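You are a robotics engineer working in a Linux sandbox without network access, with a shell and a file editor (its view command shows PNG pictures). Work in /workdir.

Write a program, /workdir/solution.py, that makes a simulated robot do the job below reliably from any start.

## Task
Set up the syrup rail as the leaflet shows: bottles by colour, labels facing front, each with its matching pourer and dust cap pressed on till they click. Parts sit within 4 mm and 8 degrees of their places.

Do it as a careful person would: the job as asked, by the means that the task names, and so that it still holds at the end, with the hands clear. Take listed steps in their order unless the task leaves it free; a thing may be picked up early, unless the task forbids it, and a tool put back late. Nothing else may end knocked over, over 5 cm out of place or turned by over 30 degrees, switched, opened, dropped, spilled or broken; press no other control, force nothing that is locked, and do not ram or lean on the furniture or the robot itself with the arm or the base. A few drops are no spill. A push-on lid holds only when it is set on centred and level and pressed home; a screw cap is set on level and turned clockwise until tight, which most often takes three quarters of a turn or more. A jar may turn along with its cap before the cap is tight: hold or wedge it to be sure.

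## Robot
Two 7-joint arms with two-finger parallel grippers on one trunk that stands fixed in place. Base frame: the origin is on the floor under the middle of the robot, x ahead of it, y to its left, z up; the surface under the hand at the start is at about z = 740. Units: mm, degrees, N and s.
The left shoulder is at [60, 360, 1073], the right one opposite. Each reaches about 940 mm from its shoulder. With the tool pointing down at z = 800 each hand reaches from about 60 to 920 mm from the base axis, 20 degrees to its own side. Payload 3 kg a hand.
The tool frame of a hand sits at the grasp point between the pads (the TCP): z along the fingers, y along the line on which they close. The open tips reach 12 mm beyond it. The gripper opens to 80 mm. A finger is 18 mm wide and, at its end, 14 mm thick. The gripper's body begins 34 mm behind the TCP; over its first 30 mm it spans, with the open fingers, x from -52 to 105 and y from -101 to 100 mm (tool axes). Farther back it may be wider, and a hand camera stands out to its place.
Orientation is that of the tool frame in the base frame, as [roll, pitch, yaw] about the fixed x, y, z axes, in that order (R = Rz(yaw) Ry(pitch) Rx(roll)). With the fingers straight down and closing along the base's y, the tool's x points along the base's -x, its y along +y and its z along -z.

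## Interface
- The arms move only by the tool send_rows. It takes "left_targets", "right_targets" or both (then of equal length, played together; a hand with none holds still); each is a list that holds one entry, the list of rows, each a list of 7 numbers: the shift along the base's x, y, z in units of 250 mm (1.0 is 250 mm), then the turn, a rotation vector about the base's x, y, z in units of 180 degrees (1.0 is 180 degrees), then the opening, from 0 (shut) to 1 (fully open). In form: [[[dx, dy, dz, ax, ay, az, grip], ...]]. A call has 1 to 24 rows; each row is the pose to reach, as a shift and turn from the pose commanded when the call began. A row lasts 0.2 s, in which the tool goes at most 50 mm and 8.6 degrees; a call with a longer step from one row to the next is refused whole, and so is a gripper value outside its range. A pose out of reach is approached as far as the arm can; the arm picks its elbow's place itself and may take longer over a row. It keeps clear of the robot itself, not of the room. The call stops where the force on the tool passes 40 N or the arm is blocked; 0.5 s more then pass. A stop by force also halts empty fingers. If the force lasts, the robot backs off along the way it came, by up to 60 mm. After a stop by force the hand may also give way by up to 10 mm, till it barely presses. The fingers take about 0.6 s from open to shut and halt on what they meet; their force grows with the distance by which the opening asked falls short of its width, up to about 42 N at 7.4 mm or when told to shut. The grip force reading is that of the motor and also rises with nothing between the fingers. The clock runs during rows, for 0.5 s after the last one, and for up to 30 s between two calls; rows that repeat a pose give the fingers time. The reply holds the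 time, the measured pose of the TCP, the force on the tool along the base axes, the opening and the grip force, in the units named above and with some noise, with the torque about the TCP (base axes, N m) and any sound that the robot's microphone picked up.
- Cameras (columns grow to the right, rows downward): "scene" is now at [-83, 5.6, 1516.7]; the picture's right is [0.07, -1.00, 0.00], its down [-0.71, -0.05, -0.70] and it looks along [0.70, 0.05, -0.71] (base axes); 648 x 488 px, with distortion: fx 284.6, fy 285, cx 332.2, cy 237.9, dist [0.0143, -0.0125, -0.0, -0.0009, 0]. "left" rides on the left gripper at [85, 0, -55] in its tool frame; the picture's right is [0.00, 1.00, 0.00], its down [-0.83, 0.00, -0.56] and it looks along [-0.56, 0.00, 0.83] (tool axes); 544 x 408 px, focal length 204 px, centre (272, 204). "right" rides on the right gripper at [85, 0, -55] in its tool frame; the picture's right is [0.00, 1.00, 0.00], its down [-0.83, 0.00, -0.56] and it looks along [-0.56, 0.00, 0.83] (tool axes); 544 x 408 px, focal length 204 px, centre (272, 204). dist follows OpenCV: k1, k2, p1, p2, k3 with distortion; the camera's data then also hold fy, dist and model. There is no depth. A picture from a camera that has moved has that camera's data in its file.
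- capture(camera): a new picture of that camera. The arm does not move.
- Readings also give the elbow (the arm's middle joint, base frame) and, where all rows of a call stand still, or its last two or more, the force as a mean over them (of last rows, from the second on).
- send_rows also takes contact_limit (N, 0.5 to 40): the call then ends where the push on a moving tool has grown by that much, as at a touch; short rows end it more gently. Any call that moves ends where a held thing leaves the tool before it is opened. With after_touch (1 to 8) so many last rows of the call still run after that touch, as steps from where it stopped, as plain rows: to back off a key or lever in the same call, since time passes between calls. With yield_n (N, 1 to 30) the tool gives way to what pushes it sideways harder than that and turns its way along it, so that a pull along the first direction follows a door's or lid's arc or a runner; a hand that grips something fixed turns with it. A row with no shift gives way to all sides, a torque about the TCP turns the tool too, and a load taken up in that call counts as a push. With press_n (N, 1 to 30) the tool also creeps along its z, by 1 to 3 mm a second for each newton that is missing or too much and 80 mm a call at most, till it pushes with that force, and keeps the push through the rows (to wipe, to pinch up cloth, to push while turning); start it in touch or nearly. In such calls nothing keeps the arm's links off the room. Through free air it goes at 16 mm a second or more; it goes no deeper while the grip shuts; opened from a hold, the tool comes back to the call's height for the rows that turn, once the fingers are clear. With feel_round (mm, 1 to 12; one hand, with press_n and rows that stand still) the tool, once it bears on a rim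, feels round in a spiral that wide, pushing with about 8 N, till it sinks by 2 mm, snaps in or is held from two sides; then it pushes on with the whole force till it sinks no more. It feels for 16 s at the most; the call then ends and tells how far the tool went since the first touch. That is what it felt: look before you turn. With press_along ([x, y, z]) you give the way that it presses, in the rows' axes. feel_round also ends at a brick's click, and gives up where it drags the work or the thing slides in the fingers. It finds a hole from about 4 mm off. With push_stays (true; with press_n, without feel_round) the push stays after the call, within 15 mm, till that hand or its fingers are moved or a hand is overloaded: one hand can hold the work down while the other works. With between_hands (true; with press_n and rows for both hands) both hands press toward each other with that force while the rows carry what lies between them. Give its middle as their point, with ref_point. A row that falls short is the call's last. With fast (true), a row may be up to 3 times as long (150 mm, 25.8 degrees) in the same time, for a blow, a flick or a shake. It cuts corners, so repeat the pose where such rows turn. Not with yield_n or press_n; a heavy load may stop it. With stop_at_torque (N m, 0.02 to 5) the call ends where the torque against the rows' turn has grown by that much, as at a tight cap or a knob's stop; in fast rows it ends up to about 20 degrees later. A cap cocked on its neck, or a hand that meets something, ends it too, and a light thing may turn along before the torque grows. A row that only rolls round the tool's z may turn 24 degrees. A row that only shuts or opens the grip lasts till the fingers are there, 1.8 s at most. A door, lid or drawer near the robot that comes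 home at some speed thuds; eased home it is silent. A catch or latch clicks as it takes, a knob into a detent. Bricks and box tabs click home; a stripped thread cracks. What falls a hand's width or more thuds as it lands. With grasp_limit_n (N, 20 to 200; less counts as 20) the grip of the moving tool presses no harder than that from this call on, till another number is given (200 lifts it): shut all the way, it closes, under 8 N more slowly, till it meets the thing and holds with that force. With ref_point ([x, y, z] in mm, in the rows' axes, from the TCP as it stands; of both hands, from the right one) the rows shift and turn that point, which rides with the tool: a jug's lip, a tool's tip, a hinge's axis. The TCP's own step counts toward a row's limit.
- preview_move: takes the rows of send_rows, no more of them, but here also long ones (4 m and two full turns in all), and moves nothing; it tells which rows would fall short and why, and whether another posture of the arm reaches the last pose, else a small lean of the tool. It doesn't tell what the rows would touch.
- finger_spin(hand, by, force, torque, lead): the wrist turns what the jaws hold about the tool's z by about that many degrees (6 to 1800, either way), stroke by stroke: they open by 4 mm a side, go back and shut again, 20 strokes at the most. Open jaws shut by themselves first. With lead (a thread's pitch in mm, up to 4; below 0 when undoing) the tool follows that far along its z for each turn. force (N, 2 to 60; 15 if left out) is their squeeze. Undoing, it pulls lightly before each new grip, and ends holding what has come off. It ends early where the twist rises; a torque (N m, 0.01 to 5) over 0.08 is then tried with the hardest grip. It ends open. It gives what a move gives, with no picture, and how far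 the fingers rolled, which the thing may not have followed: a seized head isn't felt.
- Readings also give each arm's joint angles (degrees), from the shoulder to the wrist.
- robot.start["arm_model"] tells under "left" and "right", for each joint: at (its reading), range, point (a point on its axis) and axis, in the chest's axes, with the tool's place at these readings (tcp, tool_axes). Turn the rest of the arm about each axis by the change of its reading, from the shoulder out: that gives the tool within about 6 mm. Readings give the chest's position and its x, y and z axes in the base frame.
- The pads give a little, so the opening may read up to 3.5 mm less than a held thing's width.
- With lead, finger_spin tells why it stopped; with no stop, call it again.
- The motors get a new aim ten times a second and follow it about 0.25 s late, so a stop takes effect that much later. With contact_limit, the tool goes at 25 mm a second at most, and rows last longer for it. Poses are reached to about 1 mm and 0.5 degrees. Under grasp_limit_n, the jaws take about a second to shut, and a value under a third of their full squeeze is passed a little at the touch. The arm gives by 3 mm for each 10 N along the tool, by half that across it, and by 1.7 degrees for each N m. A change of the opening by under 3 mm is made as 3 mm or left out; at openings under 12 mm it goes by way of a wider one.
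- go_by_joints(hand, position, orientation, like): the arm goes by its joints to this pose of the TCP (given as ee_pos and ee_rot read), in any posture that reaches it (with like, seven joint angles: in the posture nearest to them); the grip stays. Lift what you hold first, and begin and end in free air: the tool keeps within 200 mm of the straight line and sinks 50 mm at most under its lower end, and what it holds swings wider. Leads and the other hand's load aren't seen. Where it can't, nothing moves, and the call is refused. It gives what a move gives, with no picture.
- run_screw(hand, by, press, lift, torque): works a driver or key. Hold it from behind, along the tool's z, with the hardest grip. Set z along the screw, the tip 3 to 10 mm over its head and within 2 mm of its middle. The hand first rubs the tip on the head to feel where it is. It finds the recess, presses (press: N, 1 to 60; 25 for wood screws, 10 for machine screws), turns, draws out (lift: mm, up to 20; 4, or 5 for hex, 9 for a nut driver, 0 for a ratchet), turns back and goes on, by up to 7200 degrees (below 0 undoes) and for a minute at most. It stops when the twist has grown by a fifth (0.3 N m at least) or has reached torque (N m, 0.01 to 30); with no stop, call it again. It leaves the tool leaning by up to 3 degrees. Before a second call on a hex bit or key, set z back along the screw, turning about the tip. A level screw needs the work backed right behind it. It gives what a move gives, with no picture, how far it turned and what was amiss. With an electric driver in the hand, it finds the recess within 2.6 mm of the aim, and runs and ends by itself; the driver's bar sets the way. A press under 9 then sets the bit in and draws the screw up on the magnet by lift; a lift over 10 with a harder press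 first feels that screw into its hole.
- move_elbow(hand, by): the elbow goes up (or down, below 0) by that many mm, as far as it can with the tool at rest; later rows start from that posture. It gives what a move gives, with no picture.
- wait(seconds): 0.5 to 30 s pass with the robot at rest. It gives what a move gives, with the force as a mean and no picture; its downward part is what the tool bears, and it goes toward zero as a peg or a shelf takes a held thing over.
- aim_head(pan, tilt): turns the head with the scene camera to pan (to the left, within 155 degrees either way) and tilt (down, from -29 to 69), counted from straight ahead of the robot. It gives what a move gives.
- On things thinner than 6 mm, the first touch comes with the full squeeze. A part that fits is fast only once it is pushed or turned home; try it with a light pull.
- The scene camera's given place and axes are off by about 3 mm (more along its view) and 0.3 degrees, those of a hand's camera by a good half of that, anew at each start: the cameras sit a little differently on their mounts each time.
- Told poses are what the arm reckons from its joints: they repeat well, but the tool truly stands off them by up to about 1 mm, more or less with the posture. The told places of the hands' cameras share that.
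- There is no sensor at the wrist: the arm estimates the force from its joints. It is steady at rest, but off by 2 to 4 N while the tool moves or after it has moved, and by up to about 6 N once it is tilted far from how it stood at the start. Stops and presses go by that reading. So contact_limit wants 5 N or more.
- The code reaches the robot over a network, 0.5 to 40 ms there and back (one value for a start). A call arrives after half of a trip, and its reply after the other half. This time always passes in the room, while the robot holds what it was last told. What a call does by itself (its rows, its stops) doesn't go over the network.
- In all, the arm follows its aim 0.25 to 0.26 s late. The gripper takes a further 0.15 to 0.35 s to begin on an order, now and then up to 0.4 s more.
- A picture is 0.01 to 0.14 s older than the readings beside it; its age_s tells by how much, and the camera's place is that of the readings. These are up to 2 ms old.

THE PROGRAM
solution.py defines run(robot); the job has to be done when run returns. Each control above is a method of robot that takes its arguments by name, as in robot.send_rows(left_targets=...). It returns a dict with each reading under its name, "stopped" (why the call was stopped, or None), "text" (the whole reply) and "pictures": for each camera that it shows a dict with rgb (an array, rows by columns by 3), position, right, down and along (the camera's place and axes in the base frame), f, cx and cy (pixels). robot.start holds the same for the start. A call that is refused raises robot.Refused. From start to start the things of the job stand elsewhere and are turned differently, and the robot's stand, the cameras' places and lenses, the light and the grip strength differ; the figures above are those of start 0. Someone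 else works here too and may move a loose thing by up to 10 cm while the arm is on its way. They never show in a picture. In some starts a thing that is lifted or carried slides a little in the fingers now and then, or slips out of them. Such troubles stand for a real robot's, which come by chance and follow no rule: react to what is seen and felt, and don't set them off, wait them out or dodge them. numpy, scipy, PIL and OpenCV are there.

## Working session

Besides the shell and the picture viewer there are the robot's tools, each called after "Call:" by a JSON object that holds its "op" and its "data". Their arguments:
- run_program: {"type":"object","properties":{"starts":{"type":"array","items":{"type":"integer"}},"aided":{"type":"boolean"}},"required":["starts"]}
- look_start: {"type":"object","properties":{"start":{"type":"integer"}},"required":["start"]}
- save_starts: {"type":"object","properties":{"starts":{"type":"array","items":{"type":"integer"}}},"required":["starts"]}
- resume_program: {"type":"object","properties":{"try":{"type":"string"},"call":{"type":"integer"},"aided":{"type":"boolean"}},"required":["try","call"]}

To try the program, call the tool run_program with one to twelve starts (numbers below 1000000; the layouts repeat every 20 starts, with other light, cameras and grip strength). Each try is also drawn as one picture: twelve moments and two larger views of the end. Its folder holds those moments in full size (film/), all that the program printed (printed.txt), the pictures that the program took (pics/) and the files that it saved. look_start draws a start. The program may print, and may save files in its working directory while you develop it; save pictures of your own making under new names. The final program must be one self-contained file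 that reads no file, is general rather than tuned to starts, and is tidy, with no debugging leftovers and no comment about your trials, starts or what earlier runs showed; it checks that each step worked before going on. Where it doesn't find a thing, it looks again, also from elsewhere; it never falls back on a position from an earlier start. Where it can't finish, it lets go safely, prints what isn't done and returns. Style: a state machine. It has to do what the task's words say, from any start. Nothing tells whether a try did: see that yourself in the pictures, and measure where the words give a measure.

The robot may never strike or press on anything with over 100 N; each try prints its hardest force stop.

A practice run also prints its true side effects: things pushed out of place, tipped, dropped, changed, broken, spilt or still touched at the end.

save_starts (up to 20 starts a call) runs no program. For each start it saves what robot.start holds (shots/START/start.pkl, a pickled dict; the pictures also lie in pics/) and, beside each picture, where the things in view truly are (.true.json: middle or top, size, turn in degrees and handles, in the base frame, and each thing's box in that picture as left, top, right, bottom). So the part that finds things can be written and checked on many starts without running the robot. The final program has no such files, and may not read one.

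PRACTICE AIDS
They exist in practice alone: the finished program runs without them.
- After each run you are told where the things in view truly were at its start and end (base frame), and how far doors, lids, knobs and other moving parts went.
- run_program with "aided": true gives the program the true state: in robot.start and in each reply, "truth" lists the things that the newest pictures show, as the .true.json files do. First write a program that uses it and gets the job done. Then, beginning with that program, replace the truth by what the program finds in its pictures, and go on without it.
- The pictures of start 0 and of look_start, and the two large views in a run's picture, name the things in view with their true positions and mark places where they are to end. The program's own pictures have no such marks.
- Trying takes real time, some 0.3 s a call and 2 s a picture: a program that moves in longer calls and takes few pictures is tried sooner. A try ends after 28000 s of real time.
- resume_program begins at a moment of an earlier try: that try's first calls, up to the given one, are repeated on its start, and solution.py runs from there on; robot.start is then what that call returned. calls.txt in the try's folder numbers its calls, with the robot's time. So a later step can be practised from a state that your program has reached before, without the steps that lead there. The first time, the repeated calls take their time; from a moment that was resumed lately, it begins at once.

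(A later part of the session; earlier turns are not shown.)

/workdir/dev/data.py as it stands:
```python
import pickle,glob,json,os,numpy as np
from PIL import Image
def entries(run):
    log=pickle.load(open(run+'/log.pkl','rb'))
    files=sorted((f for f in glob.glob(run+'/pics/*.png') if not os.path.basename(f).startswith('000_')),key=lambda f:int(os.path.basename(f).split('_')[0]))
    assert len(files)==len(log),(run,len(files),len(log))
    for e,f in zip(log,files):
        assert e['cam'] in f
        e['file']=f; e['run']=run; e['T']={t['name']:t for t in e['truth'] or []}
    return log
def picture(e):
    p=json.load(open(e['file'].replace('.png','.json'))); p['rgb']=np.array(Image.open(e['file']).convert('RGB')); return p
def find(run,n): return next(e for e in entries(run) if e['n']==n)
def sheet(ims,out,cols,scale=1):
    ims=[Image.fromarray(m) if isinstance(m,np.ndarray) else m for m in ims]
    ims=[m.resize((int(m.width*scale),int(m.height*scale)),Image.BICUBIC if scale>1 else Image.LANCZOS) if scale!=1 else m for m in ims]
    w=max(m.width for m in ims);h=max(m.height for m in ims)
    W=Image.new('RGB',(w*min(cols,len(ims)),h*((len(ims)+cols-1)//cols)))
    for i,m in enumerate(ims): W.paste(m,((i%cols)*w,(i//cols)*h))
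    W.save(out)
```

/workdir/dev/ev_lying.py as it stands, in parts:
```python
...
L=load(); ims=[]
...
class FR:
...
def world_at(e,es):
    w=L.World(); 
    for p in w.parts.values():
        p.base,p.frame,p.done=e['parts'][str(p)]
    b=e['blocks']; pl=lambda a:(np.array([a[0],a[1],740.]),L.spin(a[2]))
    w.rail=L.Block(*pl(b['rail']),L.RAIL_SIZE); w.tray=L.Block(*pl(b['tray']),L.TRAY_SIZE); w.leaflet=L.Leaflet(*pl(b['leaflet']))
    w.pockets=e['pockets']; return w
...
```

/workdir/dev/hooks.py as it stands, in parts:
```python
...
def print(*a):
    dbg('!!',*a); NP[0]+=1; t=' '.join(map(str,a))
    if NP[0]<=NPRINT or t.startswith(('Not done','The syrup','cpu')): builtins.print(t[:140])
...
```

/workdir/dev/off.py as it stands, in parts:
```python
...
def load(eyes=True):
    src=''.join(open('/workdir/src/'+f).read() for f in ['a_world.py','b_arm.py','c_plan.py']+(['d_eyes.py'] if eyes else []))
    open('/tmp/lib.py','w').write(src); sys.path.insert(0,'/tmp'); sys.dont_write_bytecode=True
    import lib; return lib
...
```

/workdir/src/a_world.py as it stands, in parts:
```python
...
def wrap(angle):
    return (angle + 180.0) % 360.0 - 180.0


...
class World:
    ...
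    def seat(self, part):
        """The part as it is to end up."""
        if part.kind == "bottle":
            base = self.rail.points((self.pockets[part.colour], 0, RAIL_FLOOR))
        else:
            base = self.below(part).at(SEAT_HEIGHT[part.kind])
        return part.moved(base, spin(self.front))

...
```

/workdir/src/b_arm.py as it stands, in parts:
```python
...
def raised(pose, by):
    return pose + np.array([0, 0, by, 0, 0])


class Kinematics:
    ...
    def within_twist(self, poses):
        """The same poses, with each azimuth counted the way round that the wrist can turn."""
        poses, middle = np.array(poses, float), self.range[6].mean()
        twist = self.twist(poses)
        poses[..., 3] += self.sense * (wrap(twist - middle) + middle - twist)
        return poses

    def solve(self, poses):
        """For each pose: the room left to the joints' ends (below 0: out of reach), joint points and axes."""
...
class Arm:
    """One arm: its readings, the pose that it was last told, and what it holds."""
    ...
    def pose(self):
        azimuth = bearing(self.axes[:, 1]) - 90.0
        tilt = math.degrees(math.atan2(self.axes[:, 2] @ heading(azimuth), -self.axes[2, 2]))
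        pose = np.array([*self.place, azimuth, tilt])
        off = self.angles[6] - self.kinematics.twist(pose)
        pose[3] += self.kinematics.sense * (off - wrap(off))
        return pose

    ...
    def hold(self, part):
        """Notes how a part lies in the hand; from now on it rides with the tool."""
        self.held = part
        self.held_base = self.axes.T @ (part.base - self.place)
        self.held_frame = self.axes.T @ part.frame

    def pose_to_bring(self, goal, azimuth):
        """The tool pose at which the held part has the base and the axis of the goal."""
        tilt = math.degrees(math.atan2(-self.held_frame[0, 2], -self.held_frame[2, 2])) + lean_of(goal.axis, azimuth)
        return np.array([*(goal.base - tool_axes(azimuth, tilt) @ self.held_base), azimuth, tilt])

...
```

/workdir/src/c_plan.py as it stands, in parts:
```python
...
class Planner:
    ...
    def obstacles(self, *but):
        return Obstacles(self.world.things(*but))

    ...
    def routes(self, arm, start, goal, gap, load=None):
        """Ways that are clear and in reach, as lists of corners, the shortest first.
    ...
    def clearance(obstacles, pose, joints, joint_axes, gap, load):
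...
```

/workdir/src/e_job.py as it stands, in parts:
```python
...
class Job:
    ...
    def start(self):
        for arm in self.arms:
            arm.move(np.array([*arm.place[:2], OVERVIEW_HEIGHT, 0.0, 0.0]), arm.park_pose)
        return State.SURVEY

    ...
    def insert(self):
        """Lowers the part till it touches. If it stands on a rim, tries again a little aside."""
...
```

```bash
cd /workdir; cat dev/hooks.py; cat dev/story.py; cat dev/ev_lying.py; ls runs | tail -30
```

```text
# ---------------- development hooks (not part of the final program) ----------------
import pickle, time, traceback, builtins
np.set_printoptions(precision=1, suppress=True, linewidth=200)
DBG=[]
def dbg(*a): DBG.append(' '.join(map(str,a)))
NP=[0]; NPRINT=4
def print(*a):
    dbg('!!',*a); NP[0]+=1; t=' '.join(map(str,a))
    if NP[0]<=NPRINT or t.startswith(('Not done','The syrup','cpu')): builtins.print(t[:140])
NAMES={'red':'grenadine','green':'mint','yellow':'banana','blue':'curacao','purple':'violet'}
def tname(p): return {'bottle':f'small {NAMES[p.colour]} bottle','pourer':f'{p.colour} pourer','cap':f'{p.colour} dust cap'}[p.kind]
MID={'bottle':84,'pourer':15.75,'cap':13}
FITS=[]; _fit=fit
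def fit(*a,**k):
    r=_fit(*a,**k); FITS.append(r[1]); return r
DROP={'bottle':0,'pourer':0,'cap':0}; SEED=0; DROP_ROWS=8; OPEN=False
class Spy:
    def __init__(s,robot):
        s._r=robot; s.start=robot.start; s.Refused=robot.Refused; s.log=[]; s.job=None; s.state=''; s.n=0; s.t=0
    def __getattr__(s,name):
        f=getattr(s._r,name)
        def g(**kw):
            s.n+=1
            r=f(**kw); s.t=r.get('time_s',s.t)
            if name=='capture':
                j=s.job; arm={a.side:a for a in j.arms}.get(kw['camera'])
                s.log.append(dict(n=s.n,cam=kw['camera'],state=s.state,part=str(j.part),truth=r.get('truth'),
                    arm=arm and dict(place=arm.place,axes=arm.axes,gap=arm.gap,shift=arm.camera_shift,held=arm.held and (str(arm.held),arm.held_base,arm.held_frame)),
                    parts={str(p):(p.base,p.frame,p.done) for p in j.world.parts.values()},
                    blocks={k:(None if b.base is None else np.array([*b.base[:2],b.facing])) for k in ('rail','tray','leaflet') for b in [getattr(j.world,k)]},pockets=dict(j.world.pockets)))
                dbg('    #%d picture'%s.n,kw['camera'])
            elif name=='preview_move':
                if 'short' in r['text']: dbg('    #%d'%s.n,r['text'])
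            else:
                extra=[('touch' if 'as much as was asked' in l else l[:200]) for l in r['text'].split('\n') if l and not any(l.startswith(k) for k in ('left_','right_','chest','head','time_s','left joints','right joints','stops so far','truth'))]
                side=kw.get('hand') or ('left' if 'left_targets' in kw else 'right')
                dbg('    #%d'%s.n,name[:4],side[0],np.array(r[side+'_ee_pos']),'q',np.round(r[side+'_joint angles']).astype(int),'F',np.array(r[side+'_ft_force']),'gap',r[side+'_finger_gap'],*extra)
            return r
        return g
def run(robot):
    spy=Spy(robot); job=Job(spy); spy.job=job
    for st in State:
        n=st.name.lower()
        if hasattr(job,n):
            def mk(f,n):
                def g():
                    spy.state=n
                    if n=='approach':
                        t=job.transfer; dbg('#%d t=%.0f'%(spy.n,spy.t),job.part,t.arm.side,'pick',t.pick,'az %.0f'%wrap(t.azimuth),'cost %.0f'%t.cost,'' if t.final else 'RELAY %s'%t.goal.base)
                    else: dbg('  [%s]'%n)
                    return f()
                return g
            setattr(job,n,mk(getattr(job,n),n))
    def wrap_eyes(n):
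        f=getattr(job.eyes,n)
        def g(views,*a):
            th=a[0] if a else None
            if n=='locate_in_hand': th=th.held
            old=None if not isinstance(th,Thing) or th.base is None else th.base.copy(); del FITS[:]
            r=f(views,*a); msg=''
            if isinstance(th,Thing) and th.base is not None:
                msg='%s %s %.1f d %s'%(th if isinstance(th,Part) else type(th).__name__,th.base,th.facing,None if old is None else th.base-old)
                t=isinstance(th,Part) and {x['name']:x for x in spy.log[-1]['truth'] or []}.get(tname(th))
                if t:
                    msg+=' ERR %s'%(th.at(MID[th.kind])-t['centre'])+(' yaw %.1f'%wrap(th.facing+90-t['yaw']) if th.kind=='bottle' else '')+(' tilt %d est %.0f'%(t['tilt'],math.degrees(math.acos(min(1,th.axis[2])))) if t['tilt'] or th.lies else '')
            dbg('      %s'%n,[str(p) for p in r] if n=='absent' else r,msg,'s',' '.join('%.2f'%s for s in FITS))
            return r
        setattr(job.eyes,n,g)
    for n in('locate','absent','read_tags','read_label','locate_in_hand'): wrap_eyes(n)
    rng=np.random.default_rng(int(abs(robot.start['left_ee_pos'][0])*10+abs(robot.start['right_ee_pos'][1])*1000)+SEED)
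    drops={p for p in job.world.parts.values() if rng.random()<DROP[p.kind]}
    carry0=job.carry
    def carry():
        arm,p=job.arm,job.part
        if p in drops:
            drops.discard(p); load=(p,arm.held_base,arm.held_frame)
            route=job.way(arm,arm.pose,raised(job.put_pose(),LIFT[p.kind]),arm.gap,load)
            if OPEN:
                spots=job.planner.stops(replace(p,fallen=False,kind='cap' if p.kind!='bottle' else 'bottle')); rng.shuffle(spots)
                for s in spots:
                    for _ in range(8):
                        goal=np.array([*(s+[*rng.uniform(-30,30,2),p.shape.grip_height+(50 if p.kind=='bottle' else 70)]),arm.pose[3]+rng.uniform(-90,90),arm.pose[4]+rng.choice([-1,1])*(28 if p.kind=='bottle' else 40)])
                        gg=arm.kinematics.within_twist(goal); _,jj,ja=arm.kinematics.solve(gg[None])
                        if job.planner.clearance(job.planner.obstacles(p),gg,jj[0],ja[0],50.,load)>20 and job.go(arm,goal):
                            arm.set_gap(p.shape.width+14); arm.set_gap(p.shape.width+14); arm.back_off(30.); arm.set_gap(0.); raise Hitch('INJECTED drop in the open')
            poses=path_of_poses([arm.pose,*route],35.,7.)[:20]; k=rng.integers(0,max(1,min(len(poses)-2,DROP_ROWS)))
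            rows=arm.rows(poses[:k+3])
            for r in rows[k:]: r[6]=(p.shape.width+12)/80
            arm.send(rows); arm.aim_place,arm.aim_axes=arm.place,arm.axes; arm.set_gap(0.)
            raise Hitch('INJECTED drop at row %d'%k)
        return carry0()
    job.carry=carry
    t0=time.process_time()
    try: job.run()
    finally:
        pickle.dump(spy.log,open('log.pkl','wb')); print('cpu %.0f s, %d pictures'%(time.process_time()-t0,len(spy.log)))
        open('debug.txt','w').write('\n'.join(DBG)+'\n')
import sys,re
# condensed story of the recoveries in a run
for r in sys.argv[1:]:
    L=open('runs/%s/debug.txt'%r).read().split('\n'); print('==',r); state=''; last=''
    for l in L:
        m=re.match(r'  \[(\w+)\]',l)
        if m: state=m.group(1); continue
        out=None
        if l.startswith('!!'): out=l[:130]
        elif l.startswith('#'):
            state='approach'
            if tilt_:=True: last=l
        elif 'locate' in l and (state in('examine',) or ('est' in l and state!='search') or ' False' in l and state not in('search','survey')):
            l=re.sub(r' d (None|\[[^\]]*\])','',l); s=l.split(' s '); v=sorted(map(float,s[-1].split()),reverse=True) if len(s)>1 else []
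            out='  %s %s s %s'%(state[:4],re.sub(r' +',' ',s[0].strip()),v[:2])
            if state=='approach': print(re.sub(r' +',' ',last))
        if out: print(out)
import sys,time; sys.path.insert(0,'/workdir/dev')
from off import *
L=load(); ims=[]
import math
class FR:
    def __init__(s,st): s.start=st
def world_at(e,es):
    w=L.World(); 
    for p in w.parts.values():
        p.base,p.frame,p.done=e['parts'][str(p)]
    b=e['blocks']; pl=lambda a:(np.array([a[0],a[1],740.]),L.spin(a[2]))
    w.rail=L.Block(*pl(b['rail']),L.RAIL_SIZE); w.tray=L.Block(*pl(b['tray']),L.TRAY_SIZE); w.leaflet=L.Leaflet(*pl(b['leaflet']))
    w.pockets=e['pockets']; return w
if __name__=='__main__':
  for r in sorted(glob.glob('runs/016_*')):
    rig=Rig(L,r); es=rig.es; done=set()
    st=pickle.load(open('shots/%d/start.pkl'%(int(r[-3:])%20),'rb'))
    for i,e in enumerate(es):
        if e['state']!='search' or i<6: continue
        ov=[x for x in es[:i] if x['state']=='survey'][-3:]; w=world_at(e,es); eyes=L.Eyes(None,w)
        T={}
        for x in ov+[e]: T.update(x['T'])
        for p in w.parts.values():
            t=T.get(tname(p))
            if not t or t['tilt']<20 or (str(p),tuple(np.round(np.array(t['centre'])/30))) in done: continue
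            done.add((str(p),tuple(np.round(np.array(t['centre'])/30))))
            p.base=None; p.disturbed=True; views=[rig.view(x) for x in ov+[e]]; t0=time.time()
            ok=eyes.find_part(views,p); msg=''
            if ok:
                msg='%s lies %d facing %.0f err %s'%(p.middle,p.lies,p.facing,p.middle-t['centre'])
                arms=[L.Arm(FR(st),s) for s in('left','right')]; pl=L.Planner(w,arms); w.tray_holes=[np.array([0,0,24.])]
                if p.kind=='bottle' or w.below(p).done:
                    tr=pl.transfers(p); msg+=' | %d transfers'%len(tr)+(' %s az %.0f tilt %.0f -> az %.0f cost %.0f %s'%(tr[0].arm.side,*tr[0].pick[3:],tr[0].azimuth,tr[0].cost,tr[0].final) if tr else '')
            print(r[-3:],e['n'],p,t['centre'],t['tilt'],ok,msg,'%.1fs'%(time.time()-t0),flush=True)
015_start112
015_start113
015_start114
015_start115
016_start120
016_start121
016_start122
016_start123
016_start124
016_start125
017_start200
017_start201
017_start202
017_start203
017_start204
017_start205
017_start206
017_start207
017_start208
017_start209
019_start126
019_start127
019_start129
020_start126
020_start127
020_start129
020_start130
021_start127
021_start129
021_start130
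```

```bash
cd /workdir; grep -n '!!' runs/021_start130/debug.txt | cut -c1-160 | head -40; echo; grep -n -B45 -m1 'no way for the right' runs/021_start130/debug.txt | cut -c1-210
```

```text
115:!! carry, purple bottle: no way to its place
155:!! carry, purple bottle: no way to its place
368:!! carry, blue pourer: INJECTED drop in the open
375:!! recover, blue pourer: not where it was
573:!! carry, red pourer: INJECTED drop in the open
580:!! recover, red pourer: not where it was
784:!! carry, green cap: INJECTED drop in the open
791:!! recover, green cap: not where it was
795:!! survey, table: no way for the right arm to its rest
799:!! survey, table: no way for the right arm to its rest
803:!! survey, table: no way for the right arm to its rest
807:!! survey, table: no way for the right arm to its rest
811:!! survey, table: no way for the right arm to its rest
815:!! survey, table: no way for the right arm to its rest
819:!! survey, table: no way for the right arm to its rest
823:!! survey, table: no way for the right arm to its rest
827:!! survey, table: no way for the right arm to its rest
831:!! survey, table: no way for the right arm to its rest
835:!! survey, table: no way for the right arm to its rest
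839:!! survey, table: no way for the right arm to its rest
843:!! survey, table: no way for the right arm to its rest
847:!! survey, table: no way for the right arm to its rest
851:!! survey, table: no way for the right arm to its rest
855:!! survey, table: no way for the right arm to its rest
859:!! survey, table: no way for the right arm to its rest
863:!! survey, table: no way for the right arm to its rest
867:!! survey, table: no way for the right arm to its rest
871:!! survey, table: no way for the right arm to its rest
875:!! survey, table: no way for the right arm to its rest
879:!! survey, table: no way for the right arm to its rest
883:!! survey, table: no way for the right arm to its rest
887:!! survey, table: no way for the right arm to its rest
891:!! survey, table: no way for the right arm to its rest
895:!! survey, table: no way for the right arm to its rest
899:!! survey, table: no way for the right arm to its rest
903:!! survey, table: no way for the right arm to its rest
907:!! survey, table: no way for the right arm to its rest
911:!! survey, table: no way for the right arm to its rest
915:!! survey, table: no way for the right arm to its rest
919:!! survey, table: no way for the right arm to its rest

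750-  [press]
751-    #480 send l [710.9 101.1 965.3] q [20 32  2 89 -1 58  8] F [-3.1 -0.1 19.3] gap 14.6 heard: snap
752-  [release]
753-    #481 send l [711.3 101.4 964.9] q [20 32  2 89 -1 58  8] F [-2.   0.4 -1. ] gap 33.6
754-    #482 send l [710.3 102.3 993.2] q [20 31  2 87 -1 63  8] F [-4.   0.3 -0.5] gap 33.6
755-    #483 send l [ 710.6  101.  1010.2] q [20 30  2 86 -1 64  8] F [-1.1 -0.1 -1.5] gap 33.6
756-  [verify]
757-    #484 picture left
758-      locate True yellow cap [709.5 102.3 947. ] 30.7 d [-2.1  1.4  0. ] ERR [ 0.5 -0.7  0. ] s 0.50
759-  [choose]
760-  [plan]
761-    #486 send l [ 399.4  560.1 1160.3] q [ -6 -32 -21 135 -11  76 -21] F [-1.  -0.9 -0.5] gap 33.6
762-    #487 move l [ 399.9  559.7 1160.1] q [-18 -30 -10 135  -5  75 -26] F [-0.8 -2.3 -1.4] gap 33.6 left hand out of reach, approached as far as the arm can: row 1
763-    #489 send r [ 726.8 -280.9  826.8] q [ 0 55  7 68  2 81 19] F [-1.1 -0.9 -1.5] gap 34.3
764-#490 t=769 green cap right pick [ 726.7 -280.9  781.5  -15.   -25. ] az -164 cost 33 
765-    #491 send r [ 726.6 -281.   826.7] q [ 0 55  7 68  2 81 19] F [-1.2 -1.1 -1.7] gap 34.3
766-    #492 picture right
767-      locate True green cap [ 724.9 -279.9  764. ] 0.0 d [-1.8  1.   0. ] ERR [0.9 0.1 0. ] s 0.46
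768-      absent []  s 
769-  [grasp]
770-    #493 send r [ 725.4 -280.   826.8] q [ 0 55  7 68  2 81 20] F [-1.1 -0.8 -2.3] gap 34.3
771-    #494 send r [ 725.1 -279.6  780.9] q [ 0 59  7 67  2 77 19] F [-0.5 -0.7 -2. ] gap 34.3
772-    #495 send r [ 725.1 -280.1  780.9] q [ 0 59  7 67  2 78 19] F [-0.4 -0.4 -1.3] gap 15.1
773-    #496 send r [ 724.8 -280.3  826.4] q [ 0 55  7 69  2 81 19] F [-0.8  0.  -1.7] gap 15.1
774-    #497 picture right
775-      locate_in_hand True green cap [ 724.5 -280.2  809.5] 0.0 d [0. 0. 0.] ERR [ 1.5 -0.2 -0.5] tilt 1 est 0 s 0.40 0.40 0.40 0.40 0.40 0.32 0.22 0.22
776-    #500 send r [ 559.2   -0.2 1001.7] q [   0   19   40  109  -17   56 -102] F [-1.4 -0.4 -0.8] gap 15.1
777-    #501 send r [400.7 188.  827.2] q [  24   54   46   90  -47   71 -188] F [-0.7  0.3 -2.6] gap 15.1
778-    #502 move r [400.5 188.4 827.4] q [  44   44   20   92  -24   62 -199] F [-0.3  0.8 -0.5] gap 15.1 right hand out of reach, approached as far as the arm can: row 1
779-    #503 send r [400.7 188.1 827.4] q [  44   44   20   92  -25   62 -199] F [-0.2  0.8 -0.5] gap 30.0
780-    #504 send r [400.7 188.1 827.4] q [  44   44   20   92  -25   62 -199] F [-0.3  0.6 -0.5] gap 30.0
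781-    #505 send r [400.4 187.8 866.9] q [  44   39   19   92  -22   65 -201] F [-0.1 -0.4 -0.4] gap 30.0
782-    #506 send r [401.  188.2 858.1] q [  44   40   19   92  -23   64 -200] F [ 0.8  0.6 -2.1] gap 30.0
783-    #507 send r [401.1 188.2 858.1] q [  44   40   19   92  -22   64 -200] F [ 0.9  0.5 -2.2] gap 0.0
784-!! carry, green cap: INJECTED drop in the open
785-  [recover]
786-    #508 send r [401.1 188.2 858.1] q [  44   40   19   92  -22   64 -200] F [ 0.9  0.4 -2.1] gap 34.1
787-    #509 send r [401.2 188.1 897.8] q [  43   37   20   92  -22   68 -201] F [-0.7  0.6 -1. ] gap 34.1
788-    #510 send r [401.2 188.6 903.2] q [  43   36   21   92  -22   68 -201] F [ 0.1  0.6 -1.4] gap 34.1
789-    #511 picture right
790-      locate False green cap [401.6 177.6 740. ] -75.2 d [0. 0. 0.] ERR [ 31.6 -87.4   5. ] tilt 89 est 0 s 0.00
791-!! recover, green cap: not where it was
792-  [recover]
793-  [choose]
794-  [survey]
795:!! survey, table: no way for the right arm to its rest
```

```bash
cd /workdir; grep -n -B22 -A25 -m1 'no way to its place' runs/021_start130/debug.txt | cut -c1-210; python3 - <<'E'
import pickle
st=pickle.load(open('shots/10/start.pkl','rb'))
print(st['arm_model']['left']['range']); print(st['arm_model']['right']['range'])
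E
```

```text
93-    #48 picture left
94-      locate True purple bottle [623.9 447.7 740. ] 20.0 d [-0.2 -1.7  0. ] ERR [ 0.9 -1.3  0. ] yaw -170.0 s 0.38
95-      read_label False purple bottle [623.9 447.7 740. ] -170.0 d [0. 0. 0.] ERR [ 0.9 -1.3  0. ] yaw -0.0 s 
96-    #50 send l [596.3 495.9 967.3] q [-14   8   0 124   0  47 -74] F [-1.3 -0.6 -0.2] gap 79.9
97-    #51 picture left
98-      locate True purple bottle [623.9 448.3 740. ] -170.0 d [0.1 0.6 0. ] ERR [ 0.9 -0.7  0. ] yaw -0.0 s 0.36
99-      read_label True purple bottle [623.9 448.3 740. ] -169.5 d [0. 0. 0.] ERR [ 0.9 -0.7  0. ] yaw 0.5 s 
100-  [plan]
101-    #53 send l [623.8 448.3 951.9] q [ -9  12   0 121   0  47 -43] F [-2.1 -0.1  1.2] gap 79.9
102-#54 t=91 purple bottle left pick [623.9 448.3 897.  -34.5   0. ] az -44 cost 2 
103-    #55 send l [623.7 448.5 952. ] q [ -9  12   0 121   0  47 -43] F [-2.1 -0.1  1.2] gap 54.0
104-    #56 picture left
105-      locate True purple bottle [623.8 448.7 740. ] -169.5 d [-0.2  0.4  0. ] ERR [ 0.8 -0.3  0. ] yaw 0.5 s 0.35
106-      absent []  s 
107-  [grasp]
108-    #57 send l [623.7 448.5 952.1] q [ -9  12   0 121   0  47 -43] F [-2.2 -0.1  1.2] gap 54.0
109-    #58 send l [623.8 449.2 896.9] q [ -9  18   0 123   0  40 -43] F [ 0.  -0.2 -0.9] gap 54.0
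110-    #59 send l [623.7 449.1 897. ] q [ -9  18   0 123   0  40 -43] F [-1.1 -0.7 -1. ] gap 26.6
111-    #60 send l [623.6 449.  953. ] q [ -9  12   0 121   0  47 -43] F [-1.5  1.1 -6.3] gap 26.6
112-    #61 picture left
113-      locate_in_hand True purple bottle [623.8 448.8 796. ] -169.5 d [0. 0. 0.] ERR [ 0.8 -1.2  0. ] yaw 0.5 s 0.38 0.39 0.39 0.39 0.23 0.19 0.20 0.20
114-  [carry]
115:!! carry, purple bottle: no way to its place
116-  [recover]
117-    #62 send l [623.6 449.1 991.8] q [ -9   9   0 119   0  52 -43] F [-1.3 -1.3 -6.7] gap 26.6
118-    #63 send l [623.7 449.2 997.9] q [ -9   8   0 119   0  53 -43] F [-1.1 -0.6 -4.4] gap 26.6
119-  [carry]
120-    #65 send l [623.5 448.8 952.4] q [ -9  12   0 121   0  47 -43] F [-0.4  2.  -5.7] gap 26.6
121-    #66 picture left
122-      locate_in_hand True purple bottle [623.7 448.6 795.4] -169.5 d [0. 0. 0.] ERR [ 0.7 -0.4  0.4] yaw 0.5 s 0.38 0.39 0.39 0.39 0.22 0.20 0.20 0.20
123-  [insert]
124-    #67 send l [623.7 449.1 941.3] q [ -9  13   0 122   0  45 -43] F [-0.8  0.1 -6. ] gap 26.6
125-    #68 send l [623.9 449.2 896.7] q [ -9  18   0 123   0  40 -43] F [-1.6 -1.6 -1.4] gap 26.6
126-    #69 send l [623.9 449.2 896.8] q [ -9  18   0 123   0  40 -43] F [-1.4 -1.  -3.8] gap 26.6 touch
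127-  [release]
128-    #70 send l [623.9 449.2 896.8] q [ -9  18   0 123   0  40 -43] F [-1.5 -0.8 -1. ] gap 53.5
129-    #71 send l [624.  448.8 936.7] q [ -9  14   0 122   0  45 -43] F [ 0.3  0.  -2.6] gap 53.5
130-    #72 send l [624.  449.4 951.7] q [ -9  12   0 121   0  47 -43] F [-1.4 -1.9 -1.7] gap 53.5
131-  [verify]
132-    #73 picture left
133-      locate True purple bottle [624.  449.2 740. ] -169.4 d [-0.3 -0.1  0. ] ERR [-0.  -0.8  0. ] yaw 0.6 s 0.35
134-  [read_label]
135-    #75 send l [596.1 497.2 967.8] q [-15   8   0 124   0  47 -74] F [-1.6 -2.7 -0.2] gap 53.5
136-    #76 send l [596.2 497.2 967.8] q [-15   8   0 124   0  47 -74] F [-1.6 -2.4  0. ] gap 79.7
137-    #77 picture left
138-      locate True purple bottle [624.1 448.7 740. ] -169.4 d [ 0.1 -0.5  0. ] ERR [ 0.1 -1.3  0. ] yaw 0.6 s 0.34
139-      read_label True purple bottle [624.1 448.7 740. ] -169.9 d [0. 0. 0.] ERR [ 0.1 -1.3  0. ] yaw 0.1 s 
140-  [plan]
[[-164.0, 164.0], [-99.0, 99.0], [-164.0, 164.0], [6.0, 174.0], [-164.0, 164.0], [-33.0, 179.0], [-209.0, 119.0]]
[[-164.0, 164.0], [-99.0, 99.0], [-164.0, 164.0], [6.0, 174.0], [-164.0, 164.0], [-33.0, 179.0], [-209.0, 119.0]]
```

```bash
cd /workdir; sed -n 140,215p runs/021_start130/debug.txt | cut -c1-190; cat dev/off.py
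```

```text
  [plan]
    #79 send l [624.2 448.8 952.3] q [ -9  12   0 121   0  47 -44] F [-2.5  0.6 -1.6] gap 79.7
#80 t=125 purple bottle left pick [624.1 448.7 897.  -34.9   0. ] az -44 cost 2 
    #81 send l [624.2 448.8 952.3] q [ -9  12   0 121   0  47 -44] F [-2.4  0.6 -1.5] gap 53.5
    #82 picture left
      locate True purple bottle [624.1 448.8 740. ] -169.9 d [-0.   0.2  0. ] ERR [ 0.1 -1.2  0. ] yaw 0.1 s 0.36
      absent []  s 
  [grasp]
    #83 send l [624.2 448.8 952.3] q [ -9  12   0 121   0  47 -44] F [-2.4  0.6 -1.4] gap 53.5
    #84 send l [624.8 448.8 896.8] q [ -9  18   0 122   0  40 -44] F [-2.2 -0.5 -0.7] gap 53.5
    #85 send l [624.9 449.1 896.6] q [ -9  18   0 122   0  40 -44] F [-1.7  0.1 -0.9] gap 26.6
    #86 send l [624.2 449.  951.6] q [ -9  12   0 121   0  46 -44] F [-1.2 -0.9 -6.6] gap 26.6
    #87 picture left
      locate_in_hand True purple bottle [623.9 449.5 795. ] -169.9 d [0. 0. 0.] ERR [-0.2 -0.6  0. ] yaw 0.1 s 0.37 0.38 0.38 0.38 0.22 0.20 0.19 0.19
  [carry]
!! carry, purple bottle: no way to its place
  [recover]
    #88 send l [623.7 449.1 991.4] q [ -9   9   0 119   0  52 -44] F [ 0.4 -1.  -4.7] gap 26.6
    #89 send l [625.1 448.5 997.1] q [ -9   9   0 119   0  53 -44] F [-1.2  1.5 -5.7] gap 26.6
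  [carry]
    #91 send l [625.4 448.7 951.2] q [ -9  13   0 121   0  47 -44] F [-0.7  0.2 -4.5] gap 26.6
    #92 picture left
      locate_in_hand True purple bottle [625.1 448.2 794.6] -169.6 d [0. 0. 0.] ERR [ 0.  -1.4 -0.4] yaw -0.6 s 0.37 0.37 0.37 0.37 0.22 0.20 0.19 0.19
  [insert]
    #93 send l [624.5 449.  940.8] q [ -9  14   0 122   0  45 -44] F [ 1.  -0.9 -6.7] gap 26.6
    #94 send l [625.7 449.1 896.8] q [ -9  18   0 122   0  40 -44] F [-0.7 -1.3 -2. ] gap 26.6 touch
  [release]
    #95 send l [625.7 449.1 896.8] q [ -9  18   0 122   0  40 -44] F [-0.6 -1.   0.7] gap 53.5
    #96 send l [625.3 449.1 937. ] q [ -9  14   0 121   0  45 -44] F [-1.5 -0.6 -0.4] gap 53.5
    #97 send l [625.3 449.1 951.8] q [ -9  13   0 121   0  47 -44] F [-1.   0.3 -0.9] gap 53.5
  [verify]
    #98 picture left
      locate True purple bottle [625.1 448.9 740. ] -169.6 d [-0.   0.1  0. ] ERR [ 0.1 -1.1  0. ] yaw -0.6 s 0.35
  [read_label]
    #100 send l [597.  496.5 966.9] q [-15   8   0 124   0  47 -74] F [-0.5 -0.2 -0.1] gap 53.5
    #101 send l [597.2 496.4 966.9] q [-15   8   0 124   0  47 -74] F [-0.6 -0.2 -0.1] gap 79.7
    #102 picture left
      locate True purple bottle [625.4 448.4 740. ] -169.6 d [ 0.3 -0.5  0. ] ERR [ 0.4 -1.6  0. ] yaw -0.6 s 0.37
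      read_label True purple bottle [625.4 448.4 740. ] -169.6 d [0. 0. 0.] ERR [ 0.4 -1.6  0. ] yaw -0.6 s 
  [plan]
    #104 send l [625.3 448.6 951.9] q [ -9  12   0 121   0  46 -43] F [-1.8  0.3 -1.3] gap 79.7
#105 t=158 purple bottle left pick [625.4 448.4 897.  -34.6   0. ] az -44 cost 2 
    #106 send l [625.4 448.5 951.9] q [ -9  12   0 121   0  46 -43] F [-1.6  0.3 -1.3] gap 53.5
    #107 picture left
      locate True purple bottle [625.5 449.  740. ] -169.6 d [0.  0.6 0. ] ERR [ 0.5 -1.   0. ] yaw -0.6 s 0.35
      absent []  s 
  [grasp]
    #108 send l [625.4 448.5 951.9] q [ -9  12   0 121   0  46 -43] F [-1.6  0.3 -1.3] gap 53.5
    #109 send l [625.7 448.7 896.9] q [ -9  18   0 122   0  40 -43] F [-0.9  0.1 -0.1] gap 53.5
    #110 send l [625.6 448.6 896.9] q [ -9  18   0 122   0  40 -43] F [-1.1 -0.2 -0.2] gap 26.6
    #111 send l [625.6 449.1 952. ] q [ -9  13   0 121   0  46 -43] F [-1.3 -0.6 -4.8] gap 26.6
    #112 picture left
      locate_in_hand True purple bottle [625.3 449.3 795.1] -169.6 d [0. 0. 0.] ERR [ 0.3 -0.7  0.1] yaw -0.6 s 0.37 0.38 0.38 0.38 0.22 0.19 0.19 0.19
  [carry]
    #114 send l [711.2 -39.  957.2] q [ 22  48  16  64 -12  70  -7] F [-1.3 -0.5 -4.8] gap 26.6
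    #115 picture left
      locate_in_hand True purple bottle [711.  -38.4 800.3] -178.9 d [0. 0. 0.] ERR [-0.  -0.6  0.3] yaw -0.9 s 0.41 0.42 0.42 0.42 0.24 0.22 0.20 0.19
      absent []  s 
      locate True Block [707.8 100.  740. ] -88.7 d [-0.1 -0.6  0. ] s 0.55
  [insert]
    #116 send l [711.1 -40.5 947. ] q [ 22  49  16  64 -12  68  -7] F [-1.2 -1.4 -5.3] gap 26.6
    #117 send l [711.4 -41.  903.2] q [ 22  52  15  66 -13  64  -6] F [-0.6  0.6 -2.6] gap 26.6 touch
  [release]
    #118 send l [711.4 -41.  903.2] q [ 22  52  15  66 -13  64  -6] F [-0.5  0.5  0.1] gap 53.5
    #119 send l [711.2 -40.6 943.6] q [ 22  49  15  64 -12  68  -7] F [ 0.8 -1.8 -1.5] gap 53.5
    #120 send l [711.1 -40.5 957.6] q [ 22  48  15  63 -12  70  -7] F [-1.3 -0.5 -0.4] gap 53.5
  [verify]
    #121 picture left
      locate True purple bottle [711.1 -40.4 746. ] -178.9 d [-0.3  0.2  0. ] ERR [ 0.1 -0.4  0. ] yaw -0.9 s 0.35
  [read_label]
    #123 send l [683.8 -88.3 973.6] q [36 48 -1 60  1 72 96] F [-0.7  0.6 -0.8] gap 53.5
    #124 send l [683.9 -88.2 973.5] q [36 48 -1 60  1 72 96] F [-0.6  0.6 -0.8] gap 79.7
    #125 picture left
      locate True purple bottle [711.  -38.9 746. ] -178.9 d [-0.1  1.5  0. ] ERR [-0.   1.1  0. ] yaw -0.9 s 0.36
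      read_label True purple bottle [711.  -38.9 746. ] -177.4 d [0. 0. 0.] ERR [-0.   1.1  0. ] yaw 0.6 s 
  [choose]
"""offline helpers: truth -> things"""
import sys,glob; sys.path.insert(0,'/workdir/dev')
from data import *
import cv2
def load(eyes=True):
    src=''.join(open('/workdir/src/'+f).read() for f in ['a_world.py','b_arm.py','c_plan.py']+(['d_eyes.py'] if eyes else []))
    open('/tmp/lib.py','w').write(src); sys.path.insert(0,'/tmp'); sys.dont_write_bytecode=True
    import lib; return lib
RUNS=['runs/008_start0']+sorted(glob.glob('runs/01[123]_*'),key=lambda r:int(r.split('start')[1]))
NAMES={'red':'grenadine','green':'mint','yellow':'banana','blue':'curacao','purple':'violet'}
def tname(p): return {'bottle':f'small {NAMES[p.colour]} bottle','pourer':f'{p.colour} pourer','cap':f'{p.colour} dust cap'}[p.kind]
MID={'bottle':84,'pourer':15.75,'cap':13}
def true_world(L,e,es=None):
    w=L.World()
    for p in w.parts.values():
        b,f,d=e['parts'][str(p)]; p.base,p.frame,p.done=b,f,d
        t=e['T'].get(tname(p))
        if t:
            p.base=np.array(t['centre'])-L.UP*MID[p.kind]; p.frame=L.spin(t['yaw']-90 if p.kind=='bottle' else 0)
            if abs(p.base[2]-764)<1: p.base[2]=764
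    last=(es or [e])[-1]['blocks']
    pl=lambda a:(np.array([a[0],a[1],740.]),L.spin(a[2]))
    w.rail=L.Block(*pl(last['rail']),L.RAIL_SIZE); w.tray=L.Block(*pl(last['tray']),L.TRAY_SIZE); w.leaflet=L.Leaflet(*pl(last['leaflet']))
    w.pockets=dict(zip(L.COLOURS,L.POCKETS))
    return w
np.set_printoptions(precision=2,suppress=True,linewidth=200)

class FakeArm:
    def __init__(s,e,shift=np.zeros(3)):
        a=e['arm']; s.side=e['cam']; s.place,s.axes,s.gap=a['place'],a['axes'],a['gap']; s.camera_shift=shift; s.held=None
    def hold(s,part):
        s.held=part; s.held_base=s.axes.T@(part.base-s.place); s.held_frame=s.axes.T@part.frame
def draw(L,view,edges,scale=4,crop=None,colour=(0,255,0)):
    im=cv2.resize(np.clip(view.rgb*170,0,255).astype(np.uint8),None,fx=scale,fy=scale,interpolation=cv2.INTER_CUBIC)
    pts=[]
    for ed in edges:
        if len(ed[0])==0: continue
        px=view.project(ed[0]); pts.append(px)
        for q,n in zip((px+0.5)*scale-0.5,ed[1]):
            cv2.circle(im,(int(q[0]*16),int(q[1]*16)),16,colour if ed[2] else (255,0,255),-1,cv2.LINE_AA,4)
    if crop and pts:
        pts=np.vstack(pts); c=((pts.min(0)+pts.max(0))/2*scale).astype(int)
        im=cv2.copyMakeBorder(im,crop[1],crop[1],crop[0],crop[0],0)
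        im=im[c[1]+crop[1]//2:c[1]+crop[1]//2+crop[1],c[0]+crop[0]//2:c[0]+crop[0]//2+crop[0]]
    return (im[::-1,::-1] if view.gripper is not None else im).copy()
class Rig:
    """views of a run with white balance and pad calibration"""
    def __init__(s,L,run):
        s.L=L; s.es=entries(run); s.white={}; s.shift={}
        for e in s.es[:3]:
            a=FakeArm(e) if e['arm'] else None; w={}; v=L.View(picture(e),a,w); s.white[e['cam']]=list(w.values())[0]
            if a:
                th,_=L.fit([v],v.gripper,np.hstack([np.eye(3)*6,np.zeros((3,3))])); s.shift[e['cam']]=-v.gripper.local(th.base)
    def view(s,e):
        s.arm=a=FakeArm(e,s.shift[e['cam']]) if e['arm'] else None
        return s.L.View(picture(e),a,{a:s.white[e['cam']]})
def part_of(w,e): c,k=e['part'].split(); return w.parts[k,c]
def cropped(v,point,half):
    c=v.project(point[None])[0].astype(int); x0,y0=max(0,c[0]-half[0]),max(0,c[1]-half[1])
    v.rgb=v.rgb[y0:y0+2*half[1],x0:x0+2*half[0]].copy(); v.centre=v.centre-[x0,y0]; v.shades={}; return v
def dataset(L,want,step=1):
    """(entry, view, true part, others, arm)"""
    out=[]
    for r in RUNS[::step]:
        rig=Rig(L,r)
        for e in rig.es:
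            if e['part']=='None' or not e['arm']: continue
            w=true_world(L,e,rig.es); p=want(e,w,part_of(w,e))
            if p is None or tname(p) not in e['T']: continue
            v=cropped(rig.view(e),p.at(110 if p.kind=='bottle' else 15),(70,125) if p.kind=='bottle' else (45,80))
            out.append((e,v,p,[t for t in w.things() if t is not p],rig.arm))
    return out
```

```bash
cd /workdir; cat > dev/ev_route.py <<'E'
import sys; sys.path.insert(0,'/workdir/dev')
from ev_lying import *
import inspect
es=entries('runs/021_start130'); st=pickle.load(open('shots/10/start.pkl','rb'))
for n in (61,87,112):
    e=[x for x in es if x['n']==n][0]; w=world_at(e,es)
    arms=[L.Arm(FR(st),s) for s in('left','right')]; pl=L.Planner(w,arms); arm=arms[0]
    p=w.parts['bottle','purple']; a=e['arm']; arm.place,arm.axes,arm.gap=a['place'],a['axes'],a['gap']; arm.angles[6]=-43
    arm.hold(p); goal=w.seat(p)
    az=arm.pose[3]+L.wrap(goal.facing-p.facing); above=L.raised(arm.kinematics.within_twist(arm.pose_to_bring(goal,az)),55.)
    load=(p,arm.held_base,arm.held_frame)
    print(n,arm.pose,above,[r for r in itertools.islice(pl.routes(arm,arm.pose,above,arm.gap,load),1)] if (itertools:=L.itertools) else 0)
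    ob=pl.obstacles(p)
    for end in (arm.pose,above):
        poses=np.array([L.raised(end,r) for r in (0,)+L.RISES]); room,j,ja=arm.kinematics.solve(poses)
        print('   room',room,'clear',np.array([pl.clearance(ob,*x,arm.gap,load) for x in zip(poses,j,ja)]))
    print('   leaflet',w.leaflet.base,w.leaflet.facing,[ (str(q),q.base) for q in w.parts.values() if q.kind=='bottle'])
E
python3 dev/ev_route.py
```

```text
61 [623.6 449.  953.  -34.6  -0.3] [710.6  -39.14 958.   -43.93  -0.3 ] []
   room [52.83 54.2  55.98 58.97 62.68 65.62] clear [40. 40. 40. 40. 40. 40.]
   room [23.78 21.32 17.93 11.33 -0.58 -1.  ] clear [17.   17.2  17.2  26.04 29.35 40.  ]
   leaflet [ 849.85 -187.06  740.  ] 3.3759434181882852 [('red bottle', array([695.26, 332.33, 740.  ])), ('green bottle', array([764.18, 474.47, 740.  ])), ('yellow bottle', array([841.74, 331.62, 740.  ])), ('blue bottle', array([710.51,  29.63, 746.  ])), ('purple bottle', array([623.84, 448.84, 796.  ]))]
87 [624.2 449.  951.6 -35.1  -0.2] [711.19 -39.71 957.6  -44.03  -0.2 ] []
   room [52.84 54.19 55.95 58.91 62.6  65.74] clear [40. 40. 40. 40. 40. 40.]
   room [23.6  21.14 17.74 11.12 -0.93 -1.  ] clear [17.   17.2  17.2  26.04 29.35 40.  ]
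   leaflet [ 849.85 -187.06  740.  ] 3.3759434181882852 [('red bottle', array([695.26, 332.33, 740.  ])), ('green bottle', array([764.18, 474.47, 740.  ])), ('yellow bottle', array([841.74, 331.62, 740.  ])), ('blue bottle', array([710.51,  29.63, 746.  ])), ('purple bottle', array([623.92, 449.53, 795.  ]))]
112 [625.6 449.1 952.  -34.4  -0. ] [710.85 -39.77 957.9  -43.63  -0.  ] [[array([ 588.36,   35.47, 1130.  ,  -43.63,   -0.  ]), array([ 710.85,  -39.77, 1097.9 ,  -43.63,   -0.  ]), array([710.85, -39.77, 957.9 , -43.63,  -0.  ])]]
   room [53.04 54.39 56.15 59.12 62.81 65.52] clear [40. 40. 40. 40. 40. 40.]
   room [24.08 21.65 18.3  11.81  0.36 -1.  ] clear [16.93 17.18 17.18 26.02 29.32 40.  ]
   leaflet [ 849.85 -187.06  740.  ] 3.3759434181882852 [('red bottle', array([695.26, 332.33, 740.  ])), ('green bottle', array([764.18, 474.47, 740.  ])), ('yellow bottle', array([841.74, 331.62, 740.  ])), ('blue bottle', array([710.51,  29.63, 746.  ])), ('purple bottle', array([625.33, 449.29, 795.1 ]))]
```

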